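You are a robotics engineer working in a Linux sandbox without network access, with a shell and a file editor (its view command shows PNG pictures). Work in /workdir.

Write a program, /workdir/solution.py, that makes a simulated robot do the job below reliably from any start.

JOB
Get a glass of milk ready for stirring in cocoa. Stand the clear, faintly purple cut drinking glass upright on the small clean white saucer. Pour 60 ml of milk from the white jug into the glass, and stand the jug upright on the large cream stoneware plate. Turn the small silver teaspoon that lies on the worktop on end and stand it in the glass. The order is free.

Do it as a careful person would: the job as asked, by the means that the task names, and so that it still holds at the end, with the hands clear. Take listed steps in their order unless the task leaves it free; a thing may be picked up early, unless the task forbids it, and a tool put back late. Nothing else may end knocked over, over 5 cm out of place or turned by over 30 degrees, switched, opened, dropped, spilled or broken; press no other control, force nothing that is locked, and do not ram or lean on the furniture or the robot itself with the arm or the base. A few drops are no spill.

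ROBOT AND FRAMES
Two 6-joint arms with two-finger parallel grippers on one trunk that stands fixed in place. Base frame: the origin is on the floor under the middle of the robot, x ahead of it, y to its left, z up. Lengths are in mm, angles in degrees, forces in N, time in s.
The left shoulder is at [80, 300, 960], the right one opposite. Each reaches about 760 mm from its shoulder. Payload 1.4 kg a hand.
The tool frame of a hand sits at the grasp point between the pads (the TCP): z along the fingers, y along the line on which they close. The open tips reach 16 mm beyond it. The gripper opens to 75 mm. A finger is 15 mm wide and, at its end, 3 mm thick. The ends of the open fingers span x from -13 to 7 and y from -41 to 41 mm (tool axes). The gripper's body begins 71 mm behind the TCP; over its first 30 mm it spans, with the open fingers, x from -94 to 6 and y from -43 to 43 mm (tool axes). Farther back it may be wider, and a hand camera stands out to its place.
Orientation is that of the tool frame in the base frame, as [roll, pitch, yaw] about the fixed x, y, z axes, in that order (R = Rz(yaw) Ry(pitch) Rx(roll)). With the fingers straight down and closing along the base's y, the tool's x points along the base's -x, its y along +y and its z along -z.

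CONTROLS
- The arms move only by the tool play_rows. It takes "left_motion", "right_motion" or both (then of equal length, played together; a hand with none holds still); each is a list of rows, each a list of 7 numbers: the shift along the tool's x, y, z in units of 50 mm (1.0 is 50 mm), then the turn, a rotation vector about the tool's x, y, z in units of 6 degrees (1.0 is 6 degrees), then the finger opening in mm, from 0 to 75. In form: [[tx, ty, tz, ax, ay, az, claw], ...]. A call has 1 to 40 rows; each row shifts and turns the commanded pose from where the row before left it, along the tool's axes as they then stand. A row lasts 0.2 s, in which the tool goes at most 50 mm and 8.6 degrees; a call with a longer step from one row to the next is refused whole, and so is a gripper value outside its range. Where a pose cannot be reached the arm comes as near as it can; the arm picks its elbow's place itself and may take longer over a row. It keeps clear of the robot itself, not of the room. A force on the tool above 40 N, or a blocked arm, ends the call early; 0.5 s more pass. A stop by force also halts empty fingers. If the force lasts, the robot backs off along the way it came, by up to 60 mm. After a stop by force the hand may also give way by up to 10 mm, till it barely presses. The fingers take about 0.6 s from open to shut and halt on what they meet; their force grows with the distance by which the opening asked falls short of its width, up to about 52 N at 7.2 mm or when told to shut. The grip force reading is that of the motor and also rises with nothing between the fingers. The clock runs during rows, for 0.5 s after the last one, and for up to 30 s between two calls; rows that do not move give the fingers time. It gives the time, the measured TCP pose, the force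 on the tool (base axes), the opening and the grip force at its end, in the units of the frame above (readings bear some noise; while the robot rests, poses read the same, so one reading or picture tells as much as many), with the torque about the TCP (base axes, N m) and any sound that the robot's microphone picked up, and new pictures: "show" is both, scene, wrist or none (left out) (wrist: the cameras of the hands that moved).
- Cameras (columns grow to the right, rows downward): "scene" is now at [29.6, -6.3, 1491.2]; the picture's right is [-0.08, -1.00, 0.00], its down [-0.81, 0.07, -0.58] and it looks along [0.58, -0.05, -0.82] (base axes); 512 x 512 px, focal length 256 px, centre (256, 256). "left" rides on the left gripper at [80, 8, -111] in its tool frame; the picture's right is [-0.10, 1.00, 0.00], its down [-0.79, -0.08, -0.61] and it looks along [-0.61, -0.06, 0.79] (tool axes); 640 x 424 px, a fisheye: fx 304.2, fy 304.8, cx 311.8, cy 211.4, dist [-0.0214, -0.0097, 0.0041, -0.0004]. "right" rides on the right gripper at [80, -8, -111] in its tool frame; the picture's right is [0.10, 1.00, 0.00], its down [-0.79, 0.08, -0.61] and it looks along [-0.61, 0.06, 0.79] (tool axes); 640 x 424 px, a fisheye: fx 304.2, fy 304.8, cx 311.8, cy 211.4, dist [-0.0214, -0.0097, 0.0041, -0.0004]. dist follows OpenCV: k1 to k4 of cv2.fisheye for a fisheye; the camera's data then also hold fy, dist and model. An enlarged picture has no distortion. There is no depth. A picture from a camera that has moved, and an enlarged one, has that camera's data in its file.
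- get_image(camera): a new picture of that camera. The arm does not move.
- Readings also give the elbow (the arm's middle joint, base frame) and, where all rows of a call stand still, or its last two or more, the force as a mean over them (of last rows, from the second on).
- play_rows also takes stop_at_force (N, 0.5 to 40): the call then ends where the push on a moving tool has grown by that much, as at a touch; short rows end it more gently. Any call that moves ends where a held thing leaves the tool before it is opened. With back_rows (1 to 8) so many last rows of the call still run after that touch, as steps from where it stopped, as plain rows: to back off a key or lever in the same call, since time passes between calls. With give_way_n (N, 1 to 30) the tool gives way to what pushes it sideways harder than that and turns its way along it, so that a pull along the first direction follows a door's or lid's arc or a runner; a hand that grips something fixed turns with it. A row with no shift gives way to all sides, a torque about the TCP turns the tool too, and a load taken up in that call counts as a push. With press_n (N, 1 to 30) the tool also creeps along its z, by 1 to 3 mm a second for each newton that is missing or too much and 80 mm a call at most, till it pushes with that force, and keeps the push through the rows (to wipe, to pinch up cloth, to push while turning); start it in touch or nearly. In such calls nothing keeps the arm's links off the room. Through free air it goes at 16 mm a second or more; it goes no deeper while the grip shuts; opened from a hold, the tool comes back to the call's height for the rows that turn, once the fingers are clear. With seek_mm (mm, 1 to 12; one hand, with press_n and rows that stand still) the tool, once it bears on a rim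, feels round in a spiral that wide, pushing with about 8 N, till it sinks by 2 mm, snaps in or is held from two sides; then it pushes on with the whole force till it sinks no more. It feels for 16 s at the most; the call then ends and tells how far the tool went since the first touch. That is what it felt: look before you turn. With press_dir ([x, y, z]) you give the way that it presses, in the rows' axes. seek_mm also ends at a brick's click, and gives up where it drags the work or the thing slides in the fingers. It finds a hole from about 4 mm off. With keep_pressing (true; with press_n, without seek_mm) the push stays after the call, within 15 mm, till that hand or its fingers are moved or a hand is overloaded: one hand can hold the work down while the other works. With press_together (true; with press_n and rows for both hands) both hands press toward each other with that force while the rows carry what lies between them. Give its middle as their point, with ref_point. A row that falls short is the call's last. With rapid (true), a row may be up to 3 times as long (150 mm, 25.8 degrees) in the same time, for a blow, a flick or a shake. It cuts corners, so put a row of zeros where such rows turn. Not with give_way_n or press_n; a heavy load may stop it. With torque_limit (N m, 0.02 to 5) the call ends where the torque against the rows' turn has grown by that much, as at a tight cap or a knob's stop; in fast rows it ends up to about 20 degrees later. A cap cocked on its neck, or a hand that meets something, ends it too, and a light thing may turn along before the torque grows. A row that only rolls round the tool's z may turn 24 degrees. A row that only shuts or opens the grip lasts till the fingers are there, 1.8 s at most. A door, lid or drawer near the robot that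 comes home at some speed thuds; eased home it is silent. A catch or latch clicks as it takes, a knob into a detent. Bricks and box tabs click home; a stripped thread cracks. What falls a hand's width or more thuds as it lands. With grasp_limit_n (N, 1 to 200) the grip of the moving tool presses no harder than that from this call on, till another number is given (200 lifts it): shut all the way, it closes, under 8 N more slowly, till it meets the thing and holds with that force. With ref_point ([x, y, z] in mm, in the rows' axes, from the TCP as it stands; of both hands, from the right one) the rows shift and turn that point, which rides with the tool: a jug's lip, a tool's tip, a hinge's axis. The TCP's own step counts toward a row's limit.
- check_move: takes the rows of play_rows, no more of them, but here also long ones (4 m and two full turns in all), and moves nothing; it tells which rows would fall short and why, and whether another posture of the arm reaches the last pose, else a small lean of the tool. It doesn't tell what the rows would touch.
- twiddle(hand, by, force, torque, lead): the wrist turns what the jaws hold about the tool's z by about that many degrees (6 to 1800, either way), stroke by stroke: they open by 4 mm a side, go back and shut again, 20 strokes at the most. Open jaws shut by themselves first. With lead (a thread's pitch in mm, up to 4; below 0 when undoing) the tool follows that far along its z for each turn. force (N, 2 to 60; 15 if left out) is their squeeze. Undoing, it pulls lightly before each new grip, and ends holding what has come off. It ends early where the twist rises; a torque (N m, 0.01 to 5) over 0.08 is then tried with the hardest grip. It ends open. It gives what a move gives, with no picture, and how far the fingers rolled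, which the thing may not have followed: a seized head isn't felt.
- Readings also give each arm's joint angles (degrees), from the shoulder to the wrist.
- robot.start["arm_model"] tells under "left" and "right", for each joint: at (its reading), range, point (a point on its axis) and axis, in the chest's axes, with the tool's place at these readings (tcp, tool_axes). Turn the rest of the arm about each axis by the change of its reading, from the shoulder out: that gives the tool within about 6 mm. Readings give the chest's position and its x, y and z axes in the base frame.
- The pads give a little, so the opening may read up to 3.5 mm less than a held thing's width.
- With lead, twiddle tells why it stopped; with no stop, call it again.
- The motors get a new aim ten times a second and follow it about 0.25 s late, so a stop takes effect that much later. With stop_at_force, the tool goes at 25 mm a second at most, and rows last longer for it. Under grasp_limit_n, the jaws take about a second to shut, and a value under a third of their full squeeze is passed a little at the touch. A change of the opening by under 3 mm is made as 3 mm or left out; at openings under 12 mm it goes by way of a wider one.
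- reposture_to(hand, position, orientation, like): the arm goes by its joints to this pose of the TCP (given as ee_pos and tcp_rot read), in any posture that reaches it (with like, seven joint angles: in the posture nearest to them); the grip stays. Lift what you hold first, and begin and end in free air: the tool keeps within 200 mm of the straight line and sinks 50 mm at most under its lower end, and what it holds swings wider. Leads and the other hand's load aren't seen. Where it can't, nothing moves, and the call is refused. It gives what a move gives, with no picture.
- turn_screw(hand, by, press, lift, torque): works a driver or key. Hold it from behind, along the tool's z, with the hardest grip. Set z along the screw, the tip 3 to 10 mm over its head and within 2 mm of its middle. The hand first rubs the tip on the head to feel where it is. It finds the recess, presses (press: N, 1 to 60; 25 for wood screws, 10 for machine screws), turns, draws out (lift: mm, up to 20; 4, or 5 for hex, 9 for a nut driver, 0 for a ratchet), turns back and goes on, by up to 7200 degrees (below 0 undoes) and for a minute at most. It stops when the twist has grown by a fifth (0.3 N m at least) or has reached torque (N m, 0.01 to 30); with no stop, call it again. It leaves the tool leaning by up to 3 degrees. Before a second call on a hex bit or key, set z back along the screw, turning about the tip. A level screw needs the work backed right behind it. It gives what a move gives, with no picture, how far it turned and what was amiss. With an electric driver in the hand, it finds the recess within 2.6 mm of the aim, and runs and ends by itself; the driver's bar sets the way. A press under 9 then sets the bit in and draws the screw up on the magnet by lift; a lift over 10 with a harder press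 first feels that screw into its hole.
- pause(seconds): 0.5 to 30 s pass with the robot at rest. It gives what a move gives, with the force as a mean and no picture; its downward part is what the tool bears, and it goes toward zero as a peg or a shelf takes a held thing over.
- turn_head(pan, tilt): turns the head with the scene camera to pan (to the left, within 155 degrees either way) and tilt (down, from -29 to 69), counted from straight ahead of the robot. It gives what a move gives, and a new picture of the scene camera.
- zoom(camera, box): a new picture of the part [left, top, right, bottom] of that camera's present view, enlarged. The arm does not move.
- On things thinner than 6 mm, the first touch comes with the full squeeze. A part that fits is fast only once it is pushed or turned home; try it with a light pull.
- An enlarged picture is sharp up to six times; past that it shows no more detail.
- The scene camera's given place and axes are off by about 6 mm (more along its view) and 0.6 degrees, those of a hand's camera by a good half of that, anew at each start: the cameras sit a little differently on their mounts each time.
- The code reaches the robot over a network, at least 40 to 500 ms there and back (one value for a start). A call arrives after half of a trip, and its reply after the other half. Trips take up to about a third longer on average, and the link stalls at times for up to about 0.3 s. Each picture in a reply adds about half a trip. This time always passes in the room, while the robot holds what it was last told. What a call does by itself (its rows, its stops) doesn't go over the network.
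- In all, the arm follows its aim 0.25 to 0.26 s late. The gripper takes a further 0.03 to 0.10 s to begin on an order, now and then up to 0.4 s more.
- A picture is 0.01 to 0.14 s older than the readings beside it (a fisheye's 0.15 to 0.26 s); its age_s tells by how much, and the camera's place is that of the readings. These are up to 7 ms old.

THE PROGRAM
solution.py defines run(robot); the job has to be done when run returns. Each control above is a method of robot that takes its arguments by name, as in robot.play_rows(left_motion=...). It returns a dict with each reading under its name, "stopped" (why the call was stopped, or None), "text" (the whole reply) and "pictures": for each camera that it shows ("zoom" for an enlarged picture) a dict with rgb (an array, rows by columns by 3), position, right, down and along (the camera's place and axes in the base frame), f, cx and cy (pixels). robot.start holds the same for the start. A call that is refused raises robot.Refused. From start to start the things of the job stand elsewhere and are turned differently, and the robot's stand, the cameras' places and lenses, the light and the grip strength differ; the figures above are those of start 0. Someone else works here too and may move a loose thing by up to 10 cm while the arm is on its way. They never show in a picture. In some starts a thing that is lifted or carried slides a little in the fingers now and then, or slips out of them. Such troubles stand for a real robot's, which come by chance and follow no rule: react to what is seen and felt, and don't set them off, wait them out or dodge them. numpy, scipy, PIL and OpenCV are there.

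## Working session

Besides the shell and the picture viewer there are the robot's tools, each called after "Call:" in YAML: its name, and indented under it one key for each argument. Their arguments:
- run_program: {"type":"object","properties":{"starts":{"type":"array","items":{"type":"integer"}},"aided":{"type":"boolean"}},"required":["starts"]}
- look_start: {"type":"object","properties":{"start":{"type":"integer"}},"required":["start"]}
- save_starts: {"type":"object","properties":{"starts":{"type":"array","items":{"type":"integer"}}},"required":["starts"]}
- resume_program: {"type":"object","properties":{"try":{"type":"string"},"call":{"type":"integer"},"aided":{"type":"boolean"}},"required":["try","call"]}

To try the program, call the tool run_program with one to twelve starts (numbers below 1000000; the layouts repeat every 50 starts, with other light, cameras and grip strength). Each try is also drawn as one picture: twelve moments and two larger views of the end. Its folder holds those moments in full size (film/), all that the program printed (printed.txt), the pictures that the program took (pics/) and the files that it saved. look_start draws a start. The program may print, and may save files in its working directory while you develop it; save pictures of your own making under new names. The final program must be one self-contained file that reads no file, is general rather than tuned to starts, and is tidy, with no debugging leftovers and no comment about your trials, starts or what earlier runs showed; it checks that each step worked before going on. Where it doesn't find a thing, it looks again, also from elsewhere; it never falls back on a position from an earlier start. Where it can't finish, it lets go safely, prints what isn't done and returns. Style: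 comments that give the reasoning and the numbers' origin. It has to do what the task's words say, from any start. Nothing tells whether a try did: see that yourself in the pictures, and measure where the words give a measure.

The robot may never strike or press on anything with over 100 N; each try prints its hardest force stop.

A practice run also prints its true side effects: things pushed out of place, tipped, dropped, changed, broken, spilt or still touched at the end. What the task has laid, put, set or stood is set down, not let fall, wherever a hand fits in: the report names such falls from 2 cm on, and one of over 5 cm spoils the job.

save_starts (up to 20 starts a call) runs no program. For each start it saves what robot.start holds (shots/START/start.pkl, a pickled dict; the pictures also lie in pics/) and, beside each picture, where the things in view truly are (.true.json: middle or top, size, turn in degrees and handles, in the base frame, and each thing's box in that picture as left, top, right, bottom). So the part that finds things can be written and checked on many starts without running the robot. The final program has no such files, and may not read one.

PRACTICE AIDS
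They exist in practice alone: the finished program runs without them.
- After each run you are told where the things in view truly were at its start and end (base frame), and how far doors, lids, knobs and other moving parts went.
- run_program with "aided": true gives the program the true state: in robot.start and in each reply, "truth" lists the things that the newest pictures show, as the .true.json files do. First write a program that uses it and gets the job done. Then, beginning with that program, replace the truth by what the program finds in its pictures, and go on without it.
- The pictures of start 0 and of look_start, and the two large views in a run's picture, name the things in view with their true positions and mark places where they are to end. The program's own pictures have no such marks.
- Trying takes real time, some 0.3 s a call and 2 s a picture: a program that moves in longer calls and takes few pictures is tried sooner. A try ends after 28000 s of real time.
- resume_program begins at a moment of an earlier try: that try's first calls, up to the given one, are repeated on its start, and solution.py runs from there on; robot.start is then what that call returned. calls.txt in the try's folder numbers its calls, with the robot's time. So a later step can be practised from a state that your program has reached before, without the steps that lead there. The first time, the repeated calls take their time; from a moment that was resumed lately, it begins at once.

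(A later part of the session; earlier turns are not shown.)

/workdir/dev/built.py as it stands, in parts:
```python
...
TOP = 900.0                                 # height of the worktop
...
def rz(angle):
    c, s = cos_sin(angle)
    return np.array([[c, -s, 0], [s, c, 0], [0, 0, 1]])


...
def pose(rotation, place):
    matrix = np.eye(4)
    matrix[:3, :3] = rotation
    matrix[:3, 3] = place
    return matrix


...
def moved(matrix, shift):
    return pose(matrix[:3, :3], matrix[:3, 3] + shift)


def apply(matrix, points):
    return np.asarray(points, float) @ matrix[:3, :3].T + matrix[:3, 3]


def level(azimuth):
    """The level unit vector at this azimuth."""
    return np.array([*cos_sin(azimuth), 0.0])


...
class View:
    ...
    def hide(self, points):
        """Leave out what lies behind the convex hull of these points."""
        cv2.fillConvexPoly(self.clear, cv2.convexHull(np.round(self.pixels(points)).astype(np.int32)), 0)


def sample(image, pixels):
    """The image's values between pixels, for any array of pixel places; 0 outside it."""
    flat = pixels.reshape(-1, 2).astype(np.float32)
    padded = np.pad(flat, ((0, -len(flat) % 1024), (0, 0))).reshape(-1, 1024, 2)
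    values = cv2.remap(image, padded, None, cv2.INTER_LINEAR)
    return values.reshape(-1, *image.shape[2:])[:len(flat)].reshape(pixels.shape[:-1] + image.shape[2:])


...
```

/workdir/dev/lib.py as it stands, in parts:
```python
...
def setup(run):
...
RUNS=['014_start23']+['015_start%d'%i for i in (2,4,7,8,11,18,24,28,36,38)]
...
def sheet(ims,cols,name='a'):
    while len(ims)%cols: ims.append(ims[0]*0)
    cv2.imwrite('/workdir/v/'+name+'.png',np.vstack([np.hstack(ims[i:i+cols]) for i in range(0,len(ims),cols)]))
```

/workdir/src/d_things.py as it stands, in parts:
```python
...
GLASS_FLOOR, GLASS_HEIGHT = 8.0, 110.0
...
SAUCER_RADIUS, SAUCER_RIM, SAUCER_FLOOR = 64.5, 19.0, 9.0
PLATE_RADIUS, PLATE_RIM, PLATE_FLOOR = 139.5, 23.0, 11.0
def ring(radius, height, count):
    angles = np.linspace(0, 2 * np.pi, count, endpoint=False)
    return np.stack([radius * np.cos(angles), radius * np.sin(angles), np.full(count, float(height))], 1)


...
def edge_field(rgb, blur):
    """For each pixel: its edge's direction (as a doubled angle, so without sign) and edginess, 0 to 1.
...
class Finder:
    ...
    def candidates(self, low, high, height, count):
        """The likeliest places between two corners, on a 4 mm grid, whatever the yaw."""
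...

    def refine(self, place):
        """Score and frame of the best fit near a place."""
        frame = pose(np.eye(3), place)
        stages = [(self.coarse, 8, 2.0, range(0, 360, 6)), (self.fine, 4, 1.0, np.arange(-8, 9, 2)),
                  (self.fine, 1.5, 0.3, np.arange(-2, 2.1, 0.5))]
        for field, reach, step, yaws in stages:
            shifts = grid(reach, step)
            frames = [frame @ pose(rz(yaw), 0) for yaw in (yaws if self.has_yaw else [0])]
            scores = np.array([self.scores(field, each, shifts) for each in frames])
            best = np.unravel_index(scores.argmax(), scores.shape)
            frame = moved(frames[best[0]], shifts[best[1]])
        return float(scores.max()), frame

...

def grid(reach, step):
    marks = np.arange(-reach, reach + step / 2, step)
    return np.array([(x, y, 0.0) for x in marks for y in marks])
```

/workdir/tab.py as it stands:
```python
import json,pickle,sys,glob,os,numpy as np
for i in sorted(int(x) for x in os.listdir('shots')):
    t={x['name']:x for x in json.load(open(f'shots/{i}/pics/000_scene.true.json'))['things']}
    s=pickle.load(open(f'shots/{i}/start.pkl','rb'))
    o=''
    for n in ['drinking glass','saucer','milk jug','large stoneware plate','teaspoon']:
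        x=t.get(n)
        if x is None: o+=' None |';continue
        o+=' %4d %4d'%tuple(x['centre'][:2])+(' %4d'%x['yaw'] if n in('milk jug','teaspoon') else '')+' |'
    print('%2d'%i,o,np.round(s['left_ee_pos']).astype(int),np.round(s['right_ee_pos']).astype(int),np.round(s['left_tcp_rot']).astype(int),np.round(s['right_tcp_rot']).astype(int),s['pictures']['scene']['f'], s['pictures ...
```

```bash
cd /workdir; python tab.py; cat dev/xl2.py; cat dev/xl3.py; cat dev/mont.py; ls runs
```

```text
 0   520  276 |  521  -19 |  633 -170 -135 |  530 -430 |  441  121   19 | [307 302 884] [ 308 -300  885] [ 180    0 -180] [180   0 180] 256.1 304.2 304.2
 1   477  328 |  480   80 |  416  -87 -121 |  430 -330 |  332  148 -107 | [ 215  512 1035] [ 236 -463 1034] [ 179    0 -180] [-180    0  180] 191.1 304.2 304.2
 2   630  335 |  568   77 |  732  -56  178 |  630 -330 |  544  310   83 | [399 301 892] [ 394 -300  884] [-180    0 -180] [ 180   -1 -180] 254.0 304.2 304.2
 3   587  215 |  671    9 |  510  -56   15 |  530 -330 |  441  313  154 | [305 300 885] [ 307 -303  885] [-180    0  180] [-180    0 -180] 255.0 304.2 304.2
 4   511  464 |  660  167 |  532   -3 -109 |  530 -230 |  437  233  111 | [216 614 888] [ 304 -298  885] [ 179    0 -180] [ 180    0 -179] 211.9 304.2 304.2
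 5   487  295 |  506   90 |  514 -131  -47 |  480 -380 |  389  224  101 | [ 306  300 1033] [ 237 -463 1034] [180   0 180] [-180    0  180] 254.0 304.2 304.2
 6   516  376 |  630  105 |  470   30  109 |  530 -280 |  457  234    0 | [244 600 887] [ 306 -300  884] [ 179    0 -180] [ 180    0 -180] 224.1 304.2 304.2
 7   673  298 |  639  153 |  577  -76  -82 |  630 -330 |  516  339   86 | [398 300 884] [ 399 -301  884] [180   0 180] [ 180    0 -180] 206.6 304.2 304.2
 8   599  356 |  725    4 |  552 -100   55 |  630 -330 |  555  173  -36 | [286 579 889] [ 395 -302  885] [ 179    0 -180] [-180   -1 -180] 206.4 304.2 304.2
 9   512  305 |  578   62 |  587  -79   87 |  530 -330 |  447  150  113 | [305 300 888] [ 307 -303  884] [180   0 179] [-180    0  180] 199.7 304.2 304.2
10   518  299 |  653    8 |  545 -158  176 |  580 -380 |  471   23  -73 | [307 303 885] [ 306 -300  884] [ 180    0 -180] [ 180    0 -180] 252.5 304.2 304.2
11   574  106 |  473  -32 |  672 -161  164 |  530 -430 |  435  217  -43 | [305 298 885] [ 306 -300  884] [-180    0  179] [180   0 180] 209.9 304.2 304.2
12   555  248 |  556  113 |  520  -99 -149 |  530 -330 |  432  224  102 | [306 298 885] [ 307 -300  885] [-180    0  180] [ 180    0 -180] 215.7 304.2 304.2
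13   572  218 |  580   80 |  528  -78  -57 |  530 -330 |  493  265   93 | [305 302 885] [ 308 -302  885] [180   0 180] [-180    0  180] 206.7 304.2 304.2
14   519  237 |  542    7 |  464 -152  174 |  480 -380 |  389  239  128 | [ 303  298 1032] [ 236 -463 1034] [-180   -1  179] [-180    0  180] 202.8 304.2 304.2
15   516  231 |  597   48 |  438  -15   -2 |  480 -330 |  417  220 -111 | [ 306  302 1033] [ 236 -463 1034] [180   0 180] [-180    0  180] 203.7 304.2 304.2
16   519  409 |  549  145 |  443   -8 -165 |  480 -230 |  389  258 -144 | [224 604 889] [ 290 -377  885] [180   0 180] [-180    0 -180] 203.8 304.2 304.2
17   544  276 |  485   65 |  524 -122   20 |  530 -330 |  527  191  176 | [308 297 887] [ 309 -300  885] [-179    1  179] [180   1 180] 231.9 304.2 304.2
18   571  446 |  462  195 |  552   34   -2 |  530 -230 |  458  399  -64 | [306 302 885] [ 306 -302  884] [180   0 180] [-180    0 -180] 233.2 304.2 304.2
19   610  369 |  656  118 |  585  -77  125 |  630 -330 |  511   97   88 | [276 583 888] [ 396 -300  885] [ 179    0 -180] [-180    0 -180] 202.8 304.2 304.2
20   520  255 |  635  -26 |  518 -205 -171 |  530 -430 |  477  173 -176 | [306 300 885] [ 306 -300  884] [180   0 179] [ 180    0 -180] 190.9 304.2 304.2
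21   595  194 |  595   70 |  543  -76  -19 |  530 -330 |  447  306 -147 | [307 299 885] [ 305 -300  884] [180   0 179] [ 180    0 -180] 212.7 304.2 304.2
22   515  324 |  663  154 |  500   26  134 |  530 -230 |  423  275  -72 | [306 302 885] [ 306 -298  884] [180   0 180] [ 180    0 -180] 224.5 304.2 304.2
23   562  268 |  615   44 |  570 -108  -90 |  530 -330 |  440  331   50 | [306 299 885] [ 306 -300  885] [-180    0  180] [ 180    0 -180] 205.2 304.2 304.2
24   544  217 |  611    3 |  675 -200  179 |  580 -480 |  483  -44  -86 | [398 302 887] [ 399 -300  886] [ 180    0 -180] [-180    0 -179] 262.0 304.2 304.2
25   518  330 |  577   31 |  416   -1 -166 |  480 -280 |  405  314 -123 | [ 206  519 1035] [ 236 -464 1035] [ 179    0 -180] [-179    0  180] 259.7 304.2 304.2
26   565  308 |  595  168 |  498  -12    5 |  530 -230 |  480  235  -85 | [307 298 886] [ 303 -302  884] [-180    0  179] [-180   -1  180] 221.6 304.2 304.2
27   561  372 |  631   67 |  549  -99  -29 |  530 -330 |  503  291    7 | [307 299 885] [ 307 -302  884] [-180    0  180] [-180    0  180] 216.1 304.2 304.2
28   350  293 |  469   54 |  462  -80  162 |  430 -330 |  322   89   70 | [ 306  299 1033] [ 237 -463 1034] [-180    0  180] [-180    0  180] 251.5 304.2 304.2
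29   540  320 |  520  116 |  567  -41  107 |  530 -280 |  436  285   87 | [307 298 886] [ 303 -302  885] [-180    0  180] [-180    0  180] 221.9 304.2 304.2
30   571  359 |  605   54 |  528 -108  157 |  530 -330 |  455  293  -60 | [306 301 884] [ 306 -300  884] [180   0 180] [180   0 180] 214.4 304.2 304.2
31   568  282 |  623   99 |  558  -57  -32 |  530 -280 |  472  368  118 | [309 302 885] [ 307 -302  884] [ 180    1 -180] [-180    0  180] 213.4 304.2 304.2
32   635  366 |  603   91 |  649 -105   62 |  630 -330 |  548  248 -154 | [271 582 894] [ 398 -302  884] [ 179    0 -180] [-180    0 -180] 265.2 304.2 304.2
33   549  275 |  609   61 |  522 -105  156 |  530 -330 |  437  238  -97 | [307 298 886] [ 304 -300  885] [-180    0  179] [ 180    0 -180] 211.9 304.2 304.2
34   582  190 |  647   -1 |  591 -160  156 |  580 -380 |  472  219 -110 | [394 299 889] [ 308 -300  885] [180   0 180] [ 180    1 -180] 193.6 304.2 304.2
35   538  301 |  644    4 |  493 -106 -104 |  530 -330 |  443  109  134 | [305 303 888] [ 308 -303  885] [180   0 180] [-180    0 -180] 254.7 304.2 304.2
36   505  337 |  566   -1 |  388 -102 -153 |  480 -380 |  414  182   54 | [ 221  506 1032] [ 236 -460 1034] [ 179    0 -180] [179   0 180] 212.3 304.2 304.2
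37   571  303 |  497  148 |  577   -8 -174 |  530 -230 |  439  318  -47 | [309 303 885] [ 306 -302  884] [ 180    1 -180] [-180    0 -180] 253.3 304.2 304.2
38   522  287 |  447  131 |  431  -49  -21 |  480 -280 |  452  306   88 | [ 304  298 1033] [ 236 -462 1034] [-180    0  179] [-180    0  180] 222.3 304.2 304.2
39   551  326 |  662   68 |  433  -38   76 |  530 -330 |  456  158 -120 | [302 298 890] [ 306 -300  884] [-180   -1  180] [180   0 180] 196.1 304.2 304.2
OFF={'left':np.array([-0.23,0.17,-0.87,2.13,2.51,-2.32]),'right':np.array([-0.1,0.29,-0.75,0.57,1.77,-0.6])}
class Y(X):
    def __init__(s,robot):
        X.__init__(s,robot); s.bias={h:np.zeros(6) for h in SIDE}; s.goal={h:s.true(h) for h in SIDE}
    def true(s,h): return fk(h,ik(h,s.T(h))+OFF[h])
    def play(s,h,path,grip=None,tag=None,**k):
        P=[fk(h,ik(h,T)-OFF[h]+s.bias[h]) for T in path]; s.goal[h]=path[-1]
        for i in range(0,len(P),40):
            r=s.call('play_rows',tag,**{h+'_motion':s.rows(h,P[i:i+40],grip=grip)},**k)
            if r['stopped']: print('STOPPED',r['stopped']); break
        return r
    def mv(s,h,B,joint=False,settle=0,mm=25,deg=5,tag=None,**k):
        assert margin(h,ik(h,B))>0,(h,B,ik(h,B))
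        r=s.play(h,s.jline(h,s.goal[h],B,mm,deg) if joint else s.line(s.goal[h],B,mm,deg),tag=tag,**k); s.rep(h,tag)
        for i in range(settle):
            e=ik(h,B)-ik(h,s.true(h))
            if np.linalg.norm(s.true(h)[:3,3]-B[:3,3])<0.8: break
            s.bias[h]+=e; r=s.play(h,[B]); s.rep(h,'  settle')
        return r
    def rep(s,h,tag):
        T=s.true(h); G=s.goal[h]
        print(tag or '',h[0],'t=%.0f'%s.r['t'],T[:3,3],'e',T[:3,3]-G[:3,3],'dq',ik(h,T)-ik(h,G),'F',s.r[h+'_contact_force'],'w',s.r[h+'_grip_width'],s.r[h+'_gripper_force'])
    def shut(s,h,w,**k):
        r=s.play(h,[s.goal[h]],grip=w,**k); s.rep(h,'grip'); return r
    def th(s,n):
        t=s.truth(n,s.r); return t and {k:v for k,v in t.items() if k not in('name','size','handles')}
def shift(T,d): return pose(T[:3,:3],T[:3,3]+np.asarray(d,float))
def unit(az): return np.array([math.cos(math.radians(az)),math.sin(math.radians(az)),0])
JUGPROF=np.array([(28,0),(33,18),(37.5,38),(35,56),(31,72),(28.5,85),(37,100)],float)
def jug_pour(gc,psi,th,clear=10,back=12):
    t=np.linspace(0,6,61);pr=np.stack([np.interp(t,range(7),JUGPROF[:,0])-37,np.interp(t,range(7),JUGPROF[:,1])-100],1)
    c,sn=math.cos(math.radians(th)),math.sin(math.radians(th))
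    lat=pr[:,0]*c+pr[:,1]*sn-back;hh=-pr[:,0]*sn+pr[:,1]*c
    d=np.maximum(-lat-35,0);h=max(np.where(d<clear,np.sqrt(np.maximum(clear**2-d**2,0))-hh,0).max(),15)
    R=rz(psi)@ry(th);lip=gc+[0,0,110+h]-back*unit(psi)
    return pose(R,lip-R@[37,0,100])
KP=np.array([80,80,80,10,10,10.]);FRIC=np.array([.2,.45,.5,.4,.35,.3])
def sag(h,q,com):
    """joint give in degrees for 1 N hanging at com (tool frame)"""
    z0=(fk(h,q)@np.r_[com,1])[2]
    dz=np.array([(fk(h,q+.01*e)@np.r_[com,1])[2]-z0 for e in np.eye(6)])/math.radians(.01)/1000
    return np.degrees(-dz/KP)
class Z(Y):
    def __init__(s,robot,run=None,call=None):
        Y.__init__(s,robot); s.load={h:(0,np.zeros(3)) for h in SIDE}; s.dir={h:np.zeros(6) for h in SIDE}
        if run:
            L=pickle.load(open('/workdir/runs/'+run+'/log.pkl','rb')); s.cmd=L[call][1]['cmd']
            for t,k,r in L[1:call+1]:
                for h in SIDE:
                    if h+'_motion' in k: s.grip[h]=k[h+'_motion'][-1][6]
    def play(s,h,path,grip=None,tag=None,**k):
        P=[];q0=ik(h,s.goal[h])
        for T in path:
            q=ik(h,T);s.dir[h]=np.clip(s.dir[h]+(q-q0)/.3,-1,1);q0=q
            P.append(fk(h,q-OFF[h]+s.bias[h]+FRIC*s.dir[h]-s.load[h][0]*sag(h,q,s.load[h][1])))
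        s.goal[h]=path[-1]
        for i in range(0,len(P),40):
            r=s.call('play_rows',tag,**{h+'_motion':s.rows(h,P[i:i+40],grip=grip)},**k)
            if r['stopped']: print('STOPPED',r['stopped']); break
        return r
import sys,cv2,numpy as np
# usage: mont.py out cols scale files...
out,cols,sc=sys.argv[1],int(sys.argv[2]),float(sys.argv[3])
ims=[cv2.imread(f) for f in sys.argv[4:]]
for i,f in enumerate(sys.argv[4:]):
    ims[i]=cv2.resize(ims[i],None,fx=sc,fy=sc,interpolation=cv2.INTER_AREA if sc<1 else cv2.INTER_CUBIC)
    cv2.putText(ims[i],f.split('/')[-1][:-4],(3,12),0,0.4,(0,255,255),1)
H=max(i.shape[0] for i in ims);W=max(i.shape[1] for i in ims)
ims=[np.pad(i,((0,H-i.shape[0]),(0,W-i.shape[1]),(0,0))) for i in ims]
while len(ims)%cols: ims.append(np.zeros_like(ims[0]))
cv2.imwrite('/workdir/v/'+out+'.png',np.vstack([np.hstack(ims[i:i+cols]) for i in range(0,len(ims),cols)]))
003_start0
004_start23
005_start13
005_start23
006_start23
007_start23
008_start23
009_start23
010_start23
011_start23
012_start23
013_start23
014_start23
014_start28
015_start11
015_start18
015_start2
015_start24
015_start28
015_start36
015_start38
015_start4
015_start7
015_start8
```

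View /workdir/runs/015_start4/scene.png

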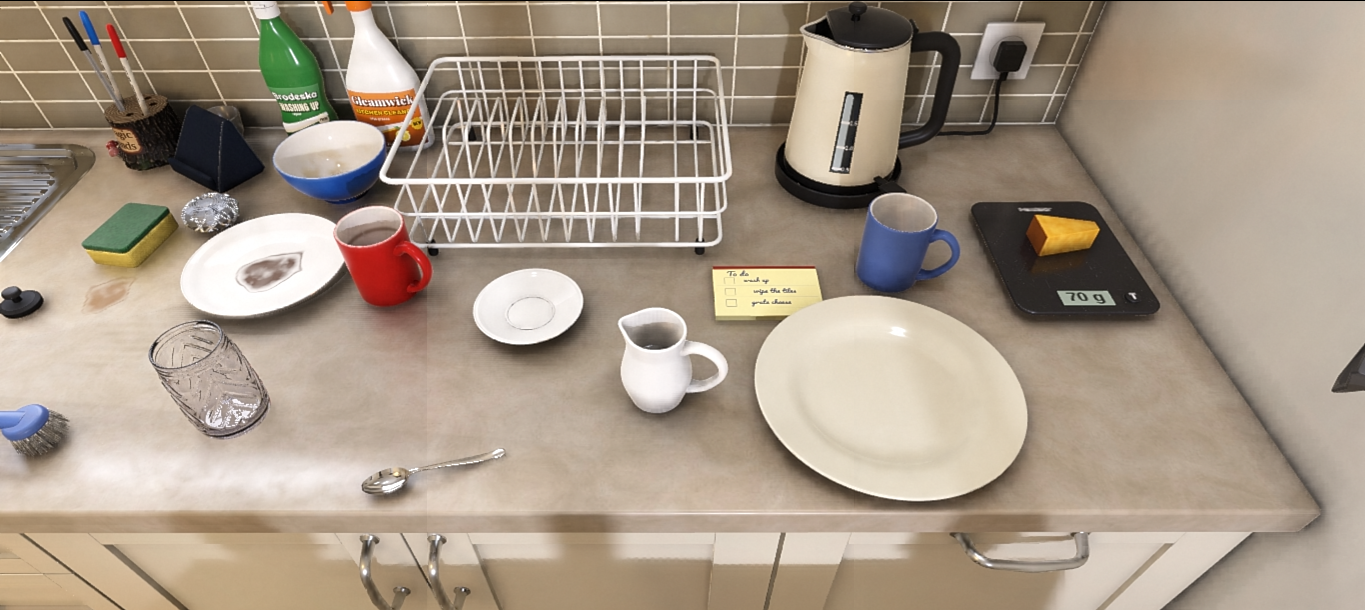

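```bash
cd /workdir; ls runs/009_start23 runs/009_start23/pics runs/010_start23/pics | head -120; cat dev/e5.py; cat runs/009_start23/printed.txt | cut -c1-220 | tail -40
```

```text
runs/009_start23:
calls.txt
film
film.png
log.pkl
pics
printed.txt
solution.py

runs/009_start23/pics:
051_right.json
051_right.png
054_left.json
054_left.png

runs/010_start23/pics:
051_right.json
051_right.png
054_left.json
054_left.png
064_zoom.json
064_zoom.png
068_zoom.json
068_zoom.png
072_zoom.json
072_zoom.png
076_zoom.json
076_zoom.png
080_zoom.json
080_zoom.png
084_zoom.json
084_zoom.png
088_zoom.json
088_zoom.png
092_zoom.json
092_zoom.png
096_zoom.json
096_zoom.png
100_zoom.json
100_zoom.png
104_zoom.json
104_zoom.png
def run(robot):
    x=Z(robot,'006_start23',40)
    try:
        pic=x.call('get_image',camera='scene')['pictures']['scene']
        h='right';G=inv(pose(rz(90),[570,-80,900]))@pose(aim(45,37.7),[570.7,-80.5,984.9])
        x.load[h]=(3.3,(inv(G)@[0,0,40,1])[:3])
        gc=np.array([455,-60,900.]);psi=117
        x.mv(h,pose(rz(90),[580,-100,960])@G); print(x.th('milk jug'))
        x.mv(h,pose(rz(psi),[520,-170,990])@G); print(x.th('milk jug'))
        r=x.mv('left',pose(aim(-60,37),gc+[0,0,45]-110*unit(-60)),show='wrist');lp=r['pictures']['left']
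        x.zoom_at(gc+[0,0,75],100,'left',lp,tag='side')
        x.mv(h,shift(jug_pour(gc,psi,20),-30*unit(psi))@G,settle=1)
        for th in range(30,86,5):
            x.mv(h,jug_pour(gc,psi,th)@G,deg=2,mm=8,tag='tilt%d'%th,show='wrist' if th%20==0 else 'none'); print(x.th('milk jug'),x.th('drinking glass'))
            x.call('pause',seconds=1)
            x.zoom_at(gc+[0,0,75],100,'left',lp,tag='side')
            if th%20==0: x.zoom_at(gc+[0,0,75],50,pic=pic,tag='scene')
        print(x.r['text'],x.r['truth'])
        x.mv(h,jug_pour(gc,psi,30)@G,deg=4,mm=8)
        x.mv(h,pose(rz(psi),[520,-170,990])@G); print(x.th('milk jug'))
        x.zoom_at(gc+[0,0,75],100,'left',lp,tag='side');x.zoom_at(gc+[0,0,75],50,pic=pic,tag='scene')
    finally: x.save()
 r t=54 [ 580.5 -102.  1046.7] e [-0.2 -1.5  1.8] dq [-0.1 -0.1 -0.3  0.4 -0.1  0.2] F [-13.1, -2.6, -8.5] w 60.8 46.6
{'centre': [578.0, -125.0, 1011.0], 'yaw': -89.0, 'tilt': 0, 'foot_top_z': [961.0, 1062.0]}
 r t=56 [ 518.1 -171.1 1074.6] e [-2.8 -0.9 -0.3] dq [-0.1 -0.8  1.3 -0.3 -0.1  0. ] F [-11.5, 1.5, -9.6] w 60.8 47.0
{'centre': [525.0, -192.0, 1040.0], 'yaw': -62.0, 'tilt': 0, 'foot_top_z': [990.0, 1091.0]}
 l t=58 [375.7  18.6 942.8] e [-1.5  0.8 -2.2] dq [-0.1 -0.1  0.5 -0.2  0.2 -0.1] F [-0.9, 1.9, 2.2] w 75.0 0.0
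 r t=59 [ 507.7 -219.9 1083.8] e [ 0.7 -0.5 -5.2] dq [-0.   0.6  0.1  0.1 -0.2  0.1] F [4.4, -0.9, -1.6] w 60.8 47.3
  settle r t=60 [ 506.5 -219.4 1089.8] e [-0.5  0.   0.8] dq [ 0.1 -0.3  0.3 -0.3 -0.2  0. ] F [6.5, -1.2, 1.0] w 60.8 47.3
 r t=62 [ 496.8 -188.  1065.1] e [-2.   0.5  2.2] dq [-0.1 -0.5  0.1  0.1  0.5  0.1] F [7.3, 2.1, 1.2] w 60.8 47.5
 r t=63 [ 495.3 -185.  1058.8] e [-2.3 -0.8  4.2] dq [-0.1 -1.   0.4 -0.   0.4 -0.2] F [2.0, 0.5, 0.3] w 60.8 47.5
tilt60 r t=64 [ 496.4 -181.9 1054.8] e [-0.6  0.3  1.3] dq [-0.1 -0.3 -0.1  0.1  0.6 -0. ] F [-1.9, -2.3, -3.9] w 60.8 46.9
{'centre': [504.0, -223.0, 1051.0], 'yaw': -73.0, 'tilt': 59, 'foot_top_z': [976.0, 1127.0]}
tilt65 r t=71 [ 495.1 -180.1 1056.8] e [-1.3 -0.1  3.9] dq [-0.1 -0.8  0.1  0.   0.6  0.2] F [0.9, 0.0, -1.1] w 60.8 47.2
{'centre': [503.0, -221.0, 1056.0], 'yaw': -74.0, 'tilt': 63, 'foot_top_z': [982.0, 1130.0]}
tilt70 r t=78 [ 493.9 -177.5 1058.8] e [-1.9 -0.   3.7] dq [-0.  -0.7 -0.   0.3  0.5  0.1] F [0.5, 1.3, -0.1] w 60.8 47.5
{'centre': [502.0, -218.0, 1061.0], 'yaw': -73.0, 'tilt': 68, 'foot_top_z': [989.0, 1133.0]}
tilt75 r t=85 [ 494.  -174.4 1062.1] e [-1.1  0.5  4.8] dq [ 0.  -0.8  0.  -0.1  0.4 -0.2] F [-4.5, -4.6, -4.3] w 60.8 47.2
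{'centre': [502.0, -214.0, 1068.0], 'yaw': -73.0, 'tilt': 73, 'foot_top_z': [999.0, 1138.0]}
tilt80 r t=92 [ 493.4 -172.6 1063.5] e [-0.9 -0.5  4.2] dq [-0.1 -0.7 -0.1  0.1  0.5  0.2] F [-2.3, -4.3, -5.0] w 60.8 47.1
{'centre': [501.0, -212.0, 1072.0], 'yaw': -73.0, 'tilt': 78, 'foot_top_z': [1005.0, 1139.0]}
tilt85 r t=98 [ 493.5 -169.5 1067. ] e [ 0.  -0.5  5.9] dq [-0.1 -0.8 -0.1 -0.2  0.3 -0.5] F [0.3, 2.0, -0.1] w 60.8 47.1
{'centre': [501.0, -208.0, 1079.0], 'yaw': -71.0, 'tilt': 84, 'foot_top_z': [1016.0, 1141.0]}
tilt90 r t=105 [ 492.2 -166.3 1067. ] e [-0.5 -0.3  4.5] dq [-0.  -0.9  0.3 -0.6  0.3 -0.3] F [-1.8, -2.6, -3.1] w 60.5 47.1
{'centre': [499.0, -203.0, 1082.0], 'yaw': -65.0, 'tilt': 88, 'foot_top_z': [1023.0, 1141.0]}
tilt95 r t=112 [ 490.8 -163.3 1069.8] e [-1.1 -0.6  6.1] dq [ 0.  -0.9  0.1 -0.2  0.1 -0.2] F [4.2, 5.0, -0.4] w 60.5 46.3
{'centre': [497.0, -198.0, 1086.0], 'yaw': 97.0, 'tilt': 94, 'foot_top_z': [1025.0, 1147.0]}
tilt100 r t=119 [ 489.4 -160.5 1074.4] e [-1.6 -1.   9.9] dq [ 0.  -1.2 -0.1 -0.2 -0.2  0. ] F [-3.1, -4.4, -1.6] w 60.5 47.1
{'centre': [495.0, -194.0, 1095.0], 'yaw': 108.0, 'tilt': 99, 'foot_top_z': [1031.0, 1160.0]}
tilt105 r t=126 [ 489.5 -156.2 1080.9] e [-0.5 -0.1 15.8] dq [ 0.1 -1.5 -0.8 -0.5 -0.4 -0.2] F [0.4, 0.9, 1.6] w 60.5 47.2
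{'centre': [494.0, -187.0, 1104.0], 'yaw': 112.0, 'tilt': 103, 'foot_top_z': [1035.0, 1172.0]}
tilt110 r t=133 [ 488.1 -153.6 1085.8] e [-1.  -0.9 20.4] dq [ 0.  -2.  -0.7 -1.4 -0.8 -0.4] F [0.4, 1.9, 3.2] w 60.5 47.2
{'centre': [492.0, -183.0, 1111.0], 'yaw': 113.0, 'tilt': 108, 'foot_top_z': [1039.0, 1183.0]}
tilt115 r t=140 [ 486.5 -150.9 1082. ] e [-1.7 -1.6 16.7] dq [ 0.  -1.3 -0.7 -0.8 -1.5  0.1] F [0.1, -0.1, -0.1] w 60.5 47.2
{'centre': [489.0, -178.0, 1109.0], 'yaw': 109.0, 'tilt': 114, 'foot_top_z': [1035.0, 1183.0]}
tilt120 r t=147 [ 485.2 -147.2 1085.2] e [-2.1 -1.3 20.2] dq [ 0.  -1.6 -0.8 -2.  -1.7 -0.5] F [1.5, 4.4, 1.8] w 60.5 46.7
{'centre': [487.0, -171.0, 1115.0], 'yaw': 110.0, 'tilt': 118, 'foot_top_z': [1039.0, 1191.0]}
tilt125 r t=154 [ 483.9 -146.  1086.4] e [-2.6 -3.5 22. ] dq [-0.1 -1.3 -5.5 11.4  0.1 10.3] F [0.5, 2.1, 2.3] w 60.5 47.0
{'centre': [485.0, -170.0, 1117.0], 'yaw': 110.0, 'tilt': 120, 'foot_top_z': [1040.0, 1194.0]}
```

```bash
cd /workdir; cat dev/e6.py; cat runs/010_start23/printed.txt | cut -c1-200 | tail -30; cat dev/geo.py
```

```text
def run(robot):
    x=Z(robot,'006_start23',40)
    try:
        h='right';G=inv(pose(rz(90),[570,-80,900]))@pose(aim(45,37.7),[570.7,-80.5,984.9])
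        x.load[h]=(3.0,(inv(G)@[0,0,40,1])[:3])
        gc=np.array([455,-60,905.]);psi=117
        x.mv(h,pose(rz(90),[580,-100,960])@G); print(x.th('milk jug'))
        x.mv(h,pose(rz(psi),[520,-170,990])@G); print(x.th('milk jug'))
        if SPILL: gc=gc+[30,-80,0];psi=105
        r=x.mv('left',pose(aim(-45,27),gc*[1,1,0]*(1-SPILL)+SPILL*np.array([455,-60,0])+[0,0,945]-110*unit(-45)),show='wrist');lp=r['pictures']['left']
        x.mv(h,shift(jug_pour(gc,psi,20),-30*unit(psi))@G,settle=1)
        x.mv(h,jug_pour(gc,psi,40)@G);x.mv(h,jug_pour(gc,psi,55)@G)
        for th in range(60,111,5):
            if margin(h,ik(h,jug_pour(gc,psi,th)@G))<2: print('limit',th);break
            x.mv(h,jug_pour(gc,psi,th)@G,deg=2,mm=8,tag='tilt%d'%th)
            x.call('pause',seconds=5); print(x.th('milk jug'))
            if not SPILL: x.zoom_at(gc+[0,0,25],55,'left',lp,tag='side')
    finally: x.save()
{'centre': [577.0, -126.0, 1012.0], 'yaw': -92.0, 'tilt': 2, 'foot_top_z': [959.0, 1065.0]}
 r t=56 [ 518.6 -171.1 1076.5] e [-2.2 -1.   1.6] dq [-0.1 -1.1  1.4 -0.7 -0.2  0.3] F [-11.8, 1.0, -9.3] w 59.9 42.8
{'centre': [524.0, -193.0, 1042.0], 'yaw': -65.0, 'tilt': 2, 'foot_top_z': [989.0, 1095.0]}
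 l t=57 [375.   18.1 942.3] e [-2.2  0.3 -2.7] dq [-0.2 -0.   0.7 -0.5  0.1 -0.2] F [-1.5, 3.3, 1.2] w 75.0 0.0
 r t=59 [ 493.2 -132.6 1089.7] e [ 0.1  0.5 -4.4] dq [ 0.   0.4  0.2  0.1  0.1 -0.1] F [2.5, 0.3, -3.0] w 59.9 42.3
  settle r t=60 [ 491.4 -133.2 1094.3] e [-1.7 -0.1  0.2] dq [-0.  -0.6  0.9 -0.4  0.2 -0. ] F [6.4, 1.0, 1.2] w 59.9 43.1
 r t=62 [ 477.6 -104.9 1069.8] e [-0.9 -0.3  1.9] dq [-0.  -0.3  0.   0.1  0.1 -0. ] F [9.3, 4.4, 2.0] w 59.9 43.0
 r t=63 [ 474.8 -101.9 1061.5] e [-1.6 -1.3  1.9] dq [-0.1 -0.7  0.6 -0.2  0.3 -0.1] F [4.6, 2.8, -0.7] w 59.9 42.2
tilt60 r t=64 [ 474.7  -99.7 1063.3] e [-0.8 -0.9  4.8] dq [-0.1 -0.6 -0.2  0.2  0.2  0.2] F [3.4, 4.3, 0.9] w 59.9 42.0
{'centre': [489.0, -138.0, 1059.0], 'yaw': -68.0, 'tilt': 57, 'foot_top_z': [981.0, 1137.0]}
tilt65 r t=71 [ 472.9  -97.2 1060.5] e [-1.5 -0.5  2.6] dq [-0.  -0.5  0.1  0.1  0.3  0.4] F [-3.4, -3.9, -4.1] w 59.9 42.4
{'centre': [487.0, -136.0, 1060.0], 'yaw': -69.0, 'tilt': 62, 'foot_top_z': [983.0, 1137.0]}
tilt70 r t=78 [ 472.7  -95.1 1064.2] e [-0.6 -0.7  4.1] dq [-0.2 -0.5 -0.3  0.2  0.5  0.1] F [-0.6, 1.2, -1.2] w 59.9 41.9
{'centre': [487.0, -134.0, 1067.0], 'yaw': -70.0, 'tilt': 66, 'foot_top_z': [992.0, 1142.0]}
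tilt75 r t=85 [ 471.6  -92.1 1065.9] e [-0.5 -0.1  3.6] dq [ 0.  -0.4 -0.2  0.1  0.1  0.2] F [-3.2, -5.4, -5.5] w 59.9 41.9
{'centre': [486.0, -130.0, 1072.0], 'yaw': -71.0, 'tilt': 72, 'foot_top_z': [999.0, 1144.0]}
tilt80 r t=92 [ 470.3  -90.2 1070.5] e [-0.5 -0.7  6.2] dq [-0.  -0.7 -0.3  0.1  0.  -0. ] F [2.6, 4.2, 0.3] w 59.9 42.7
{'centre': [484.0, -127.0, 1079.0], 'yaw': -76.0, 'tilt': 77, 'foot_top_z': [1010.0, 1149.0]}
tilt85 r t=99 [ 469.1  -87.9 1071.2] e [-0.2 -1.2  5.2] dq [-0.1 -0.7  0.  -0.2  0.   0.1] F [-0.1, -0.1, -0.8] w 59.9 42.3
{'centre': [482.0, -124.0, 1083.0], 'yaw': -83.0, 'tilt': 82, 'foot_top_z': [1017.0, 1149.0]}
tilt90 r t=106 [ 467.6  -85.3 1075.2] e [-0.3 -1.5  7.7] dq [-0.1 -0.6 -0.5  0.3 -0.2  0.1] F [1.0, 2.0, 0.3] w 59.9 41.9
{'centre': [479.0, -120.0, 1089.0], 'yaw': -106.0, 'tilt': 87, 'foot_top_z': [1027.0, 1151.0]}
tilt95 r t=114 [ 465.5  -82.5 1073.9] e [-0.9 -1.6  5.3] dq [-0.  -1.   0.6 -0.7 -0.2 -0.4] F [-0.3, 1.1, -0.5] w 59.9 41.7
{'centre': [477.0, -115.0, 1092.0], 'yaw': 174.0, 'tilt': 92, 'foot_top_z': [1031.0, 1153.0]}
tilt100 r t=121 [ 464.8  -80.9 1076.9] e [-0.1 -3.   7.4] dq [-0.4 -1.2 -0.4  0.5  1.   0.4] F [-0.2, -0.8, -0.2] w 59.9 41.4
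{'centre': [475.0, -113.0, 1096.0], 'yaw': 146.0, 'tilt': 96, 'foot_top_z': [1033.0, 1160.0]}
tilt105 r t=128 [ 464.7  -80.7 1076.4] e [ 1.4 -5.9  6.3] dq [-1.3 -2.  -2.1  3.7  5.5  3.3] F [0.1, 0.2, -1.0] w 59.9 42.0
{'centre': [475.0, -112.0, 1096.0], 'yaw': 145.0, 'tilt': 96, 'foot_top_z': [1032.0, 1160.0]}
tilt110 r t=135 [ 464.6  -80.4 1075.8] e [ 2.9 -8.8  5.4] dq [-2.  -2.4 -4.5  8.4  9.7  7.5] F [-0.1, -0.6, -1.1] w 59.9 42.3
{'centre': [475.0, -112.0, 1096.0], 'yaw': 145.0, 'tilt': 96, 'foot_top_z': [1032.0, 1159.0]}
from sfm import *
def rv(v): return Rotation.from_rotvec(np.radians(v)).as_matrix()
CAL={'left':([-0.23,0.17,-0.87,2.13,2.51,-2.32],[0.11,0.05,0.01,-0.23,2.63,0.14]),'right':([-0.1,0.29,-0.75,0.57,1.77,-0.6],[-0.1,0.18,0.03,3.71,0.22,-5.11])}
def truecam(h,r,p):
    T=read_pose(r,h);M=inv(T)@pose(camR(p),p['position']);o,c=CAL[h]
    return fk(h,ik(h,T)+o)@M@pose(rv(c[:3]),c[3:])
def rect(p,C,o,u,s=5,w=(-70,70),hh=(-10,120)):
    a,b=np.meshgrid(np.arange(w[0],w[1],1/s),np.arange(hh[1],hh[0],-1/s))
    P=o+a[...,None]*u+b[...,None]*np.array([0,0,1.])
    uv,_=proj(p,(P-C[:3,3])@C[:3,:3]);uv=(uv-.5).astype(np.float32)
    im=cv2.remap(p['rgb'][...,::-1].copy(),uv[...,0],uv[...,1],cv2.INTER_CUBIC);ov=im.copy()
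    for x in range(w[0],w[1],10): cv2.line(ov,((x-w[0])*s,0),((x-w[0])*s,9999),(0,255,0) if x else (255,0,0),1);cv2.putText(im,str(x),((x-w[0])*s+2,10),0,.35,(0,0,0))
    for z in range(hh[0],hh[1],10): cv2.line(ov,(0,(hh[1]-z)*s),(9999,(hh[1]-z)*s),(0,255,0),1);cv2.putText(im,str(z),(2,(hh[1]-z)*s-2),0,.35,(0,0,0))
    return cv2.addWeighted(im,.75,ov,.25,0)
if __name__=='__main__':
    L=pickle.load(open('../runs/004_start23/log.pkl','rb'));ims=[]
    for i,h,o in[(8,'left',[562,268,900]),(14,'right',[570,-88,900])]:
        p=L[i][2]['pictures']['zoom'];C=truecam(h,L[i-1][2],p);o=np.array(o,float);d=o-C[:3,3];print(C[:3,3],np.hypot(*d[:2]),np.degrees(np.arctan2(d[1],d[0])));u=np.array([d[1],-d[0],0]);u/=np.linalg.norm(u)
        ims.append(rect(p,C,o,u,s=6,w=(-50,50) if h=='left' else (-50,90)))
    cv2.imwrite('../v/a.png',np.hstack(ims))
```

```bash
cd /workdir; python dev/mont.py a 4 0.7 runs/010_start23/pics/054_left.png runs/010_start23/pics/0{64,68,72,76,80,84,88,92,96}_zoom.png runs/010_start23/pics/10{0,4}_zoom.png
```

```text
(no output)
```

View /workdir/v/a.png

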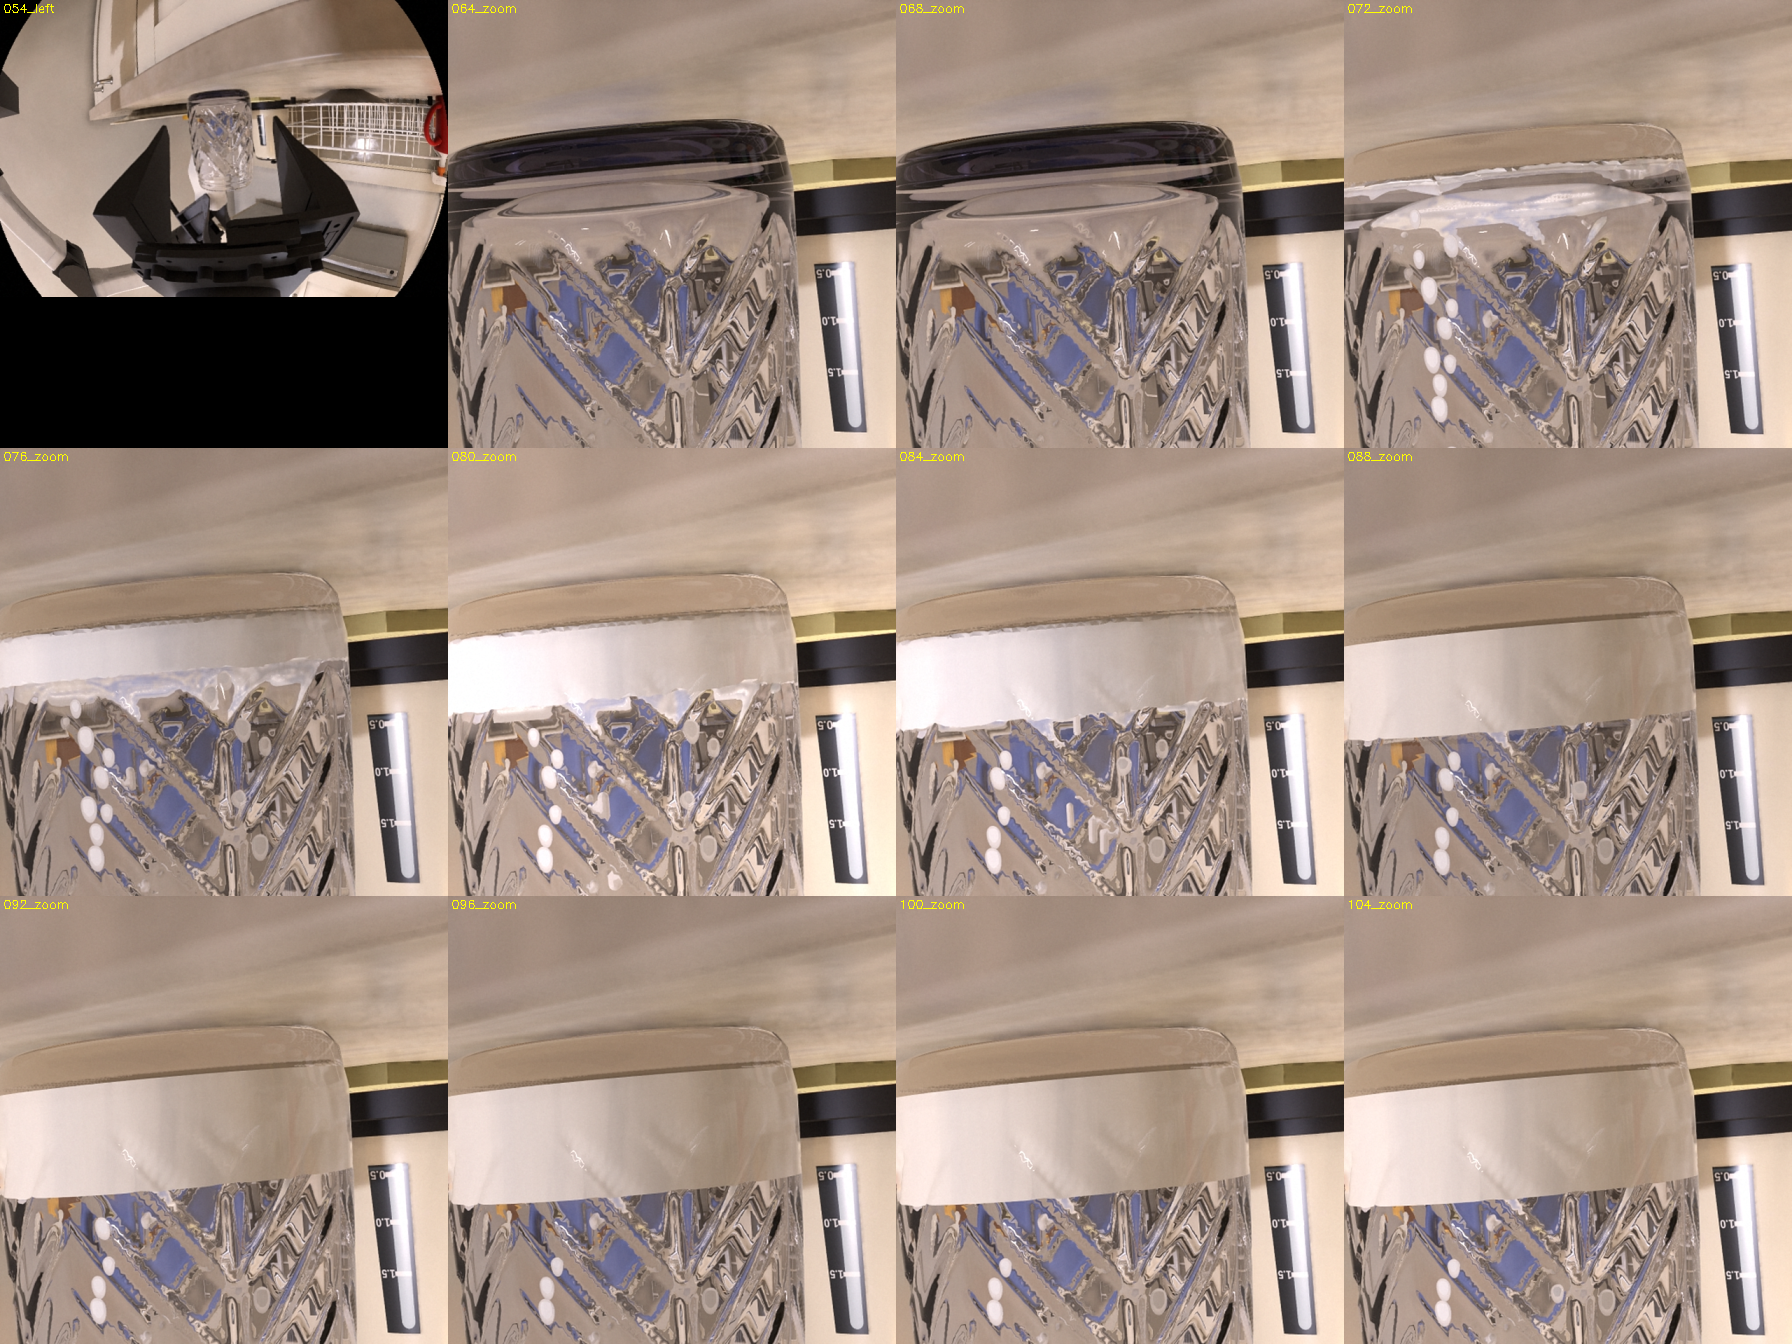

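```bash
cd /workdir; python - <<'E'
import re
s=open('src/d_things.py').read()
old=s[s.index('    def refine(self, place):'):s.index('def grid(reach, step):')]
new='''    def refine(self, frame, yaws=(0,), reach=8):
        """Score and frame of the best fit near a frame, which is tried turned by these yaws."""
        stages = [(self.coarse, reach, 2.0, yaws), (self.fine, 4, 1.0, np.arange(-6, 7, 2)),
                  (self.fine, 1.5, 0.3, np.arange(-2, 2.1, 0.5))]
        for field, reach, step, yaws in stages:
            shifts = grid(reach, step)
            frames = [frame @ pose(rz(yaw), 0) for yaw in (yaws if self.has_yaw else [0])]
            scores = np.array([self.scores(field, each, shifts) for each in frames])
            best = np.unravel_index(scores.argmax(), scores.shape)
            frame = moved(frames[best[0]], shifts[best[1]])
        return float(scores.max()), frame

    def search(self, low, high, height, count):
        """The fits at the likeliest places between two corners."""
        return [self.refine(pose(np.eye(3), place), range(0, 360, 6))
                for place in self.candidates(low, high, height, count)]


'''
s=s.replace(old,new)
open('src/d_things.py','w').write(s)
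E
cat > src/e_room.py <<'E'


# ------------------------------------------------------------------------------------------------
# The room: what stands where, and what is in the way
# ------------------------------------------------------------------------------------------------
# Everything is enclosed in upright discs. For a thing, in its own frame: x, y, bottom, top, radius.

BULK = {"glass": [(0, 0, 0, GLASS_HEIGHT, 38)],
        "jug": [(0, 0, 0, 101, 38), (-50, 0, 25, 95, 13), (-67, 0, 38, 90, 11)],
        "spoon": [(0, 0, 0, 13, 21)] + [(x, 0, 0, 15, 11) for x in (-30, -50, -70, -90, -110)],
        "saucer": [(0, 0, 0, SAUCER_RIM, SAUCER_RADIUS)],
        "plate": [(0, 0, 0, PLATE_RIM, PLATE_RADIUS)]}
STANDING_SPOON = (0, 0, 100, 145, 48)       # its handle may lean over the glass's rim at any side
DISHES = {"saucer": (SAUCER_RADIUS, SAUCER_FLOOR), "plate": (PLATE_RADIUS, PLATE_FLOOR)}
NEAR_CORNER, FAR_CORNER = np.array([250.0, -620.0]), np.array([830.0, 620.0])      # the arms' range


def front_edge(view, behind):
    """The x of the worktop's front edge, which lies before the given x.

    It is the first line across the whole worktop, coming from the back: the sheen on the edge's
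    rounding, some 10 mm in. The median across leaves the things out.
    """
    xs, ys = np.arange(behind, NEAR_CORNER[0], -1.0), np.arange(-400.0, 500, 4)
    pixels = view.pixels(np.stack([*np.meshgrid(xs, ys, indexing="ij"), np.full((len(xs), len(ys)), TOP)], 2))
    grey = sample(np.log(view.rgb.astype(np.float32).mean(2) + 10), pixels)
    lines = np.nonzero(np.abs(np.median(grey[3:] - grey[:-3], axis=1)) > 0.045)[0]
    return (xs[lines[0]] if len(lines) else behind) - 12


def find_clutter(view, edge):
    """Discs (x, y, top, radius) around all that the view's clear part shows on the worktop.

    Bare worktop is of one hue, without sharp edges, and in one piece with the front strip. Over any
    other spot something may stand as high as the line of sight stays off bare worktop.
    """
    cells = np.stack([*np.meshgrid(np.arange(edge + 30, FAR_CORNER[0] + 30, 8), np.arange(-760.0, 760, 8),
                                   indexing="ij")], 2)
    heights = np.arange(0.0, 140, 5)
    columns = view.pixels(np.concatenate([np.broadcast_to(cells[:, :, None], (*cells.shape[:2], len(heights), 2)),
                                          np.broadcast_to(TOP + heights[:, None], (*cells.shape[:2], len(heights), 1))], 3))
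    strip = columns[:8, 45:-30, 0]
    colour = cv2.GaussianBlur(np.log(view.rgb.astype(np.float32) + 25), (0, 0), 1.5)
    colour -= np.median(sample(colour, strip), axis=(0, 1))
    light = colour.mean(2)
    alike = (np.linalg.norm(colour - light[..., None], axis=2) < 0.16) & (light > -0.7)
    smooth = edge_field(view.rgb, 1.5)[..., 2] < 0.6
    _, pieces = cv2.connectedComponents(((alike & smooth) | (view.clear == 0)).astype(np.uint8), connectivity=4)
    seeds = sample(pieces.astype(np.float32), np.round(strip)).astype(int)
    covered = ~np.isin(pieces, np.nonzero(np.bincount(seeds.ravel())[1:] > 30)[0] + 1)
    covered = cv2.morphologyEx(covered.astype(np.uint8), cv2.MORPH_OPEN, np.ones((7, 7), np.uint8))
    tops = 5.0 * np.cumprod(sample(covered, columns), axis=2).sum(2)
    return np.column_stack([cells[tops > 0], TOP + tops[tops > 0], np.full(np.count_nonzero(tops), 6.0)])
E
cat > dev/t11.py <<'E'
from lib import *
ims=[]
for run in RUNS:
    L,b,v,G=setup(run)
    v.clear[v.rgb.sum(2)==0]=0
    e=front_edge(v,min(G['plate'][0][0]-100,G['spoon'][0][0]))
    for n,(c,y) in G.items():
        F=pose(rz(y),c+(49*level(y) if n=='spoon' else 0))
        for x_,y_,lo,hi,r in BULK[n]:
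            v.hide(apply(F,np.concatenate([ring(r+7,z,16) for z in (lo-3,hi+3)])+[x_,y_,0]))
    t=time.time();C=find_clutter(v,e)
    print(run,e-(G['plate'][0][0]-150),len(C),round(time.time()-t,2))
    im=v.rgb[...,::-1].copy()
    for c in C:
        p=v.pixels(np.r_[c[:2],900]); h=c[2]-900
        cv2.circle(im,(int(p[0]),int(p[1])),3,(0,255,0) if h<=20 else (0,255,255) if h<=50 else (0,0,255),-1)
    ims.append(cv2.resize(im,(640,300),interpolation=cv2.INTER_AREA))
sheet(ims,3)
E
cd dev; python t11.py
```

```text
014_start23 4.0 3010 0.16
015_start2 0.0 1604 0.13
015_start4 0.0 3721 0.13
015_start7 4.0 1640 0.12
015_start8 3.0 1742 0.13
015_start11 -1.0 3456 0.14
015_start18 5.0 2742 0.16
015_start24 4.0 2662 0.13
015_start28 6.0 5322 0.14
015_start36 6.0 3870 0.15
015_start38 5.0 4182 0.15
```

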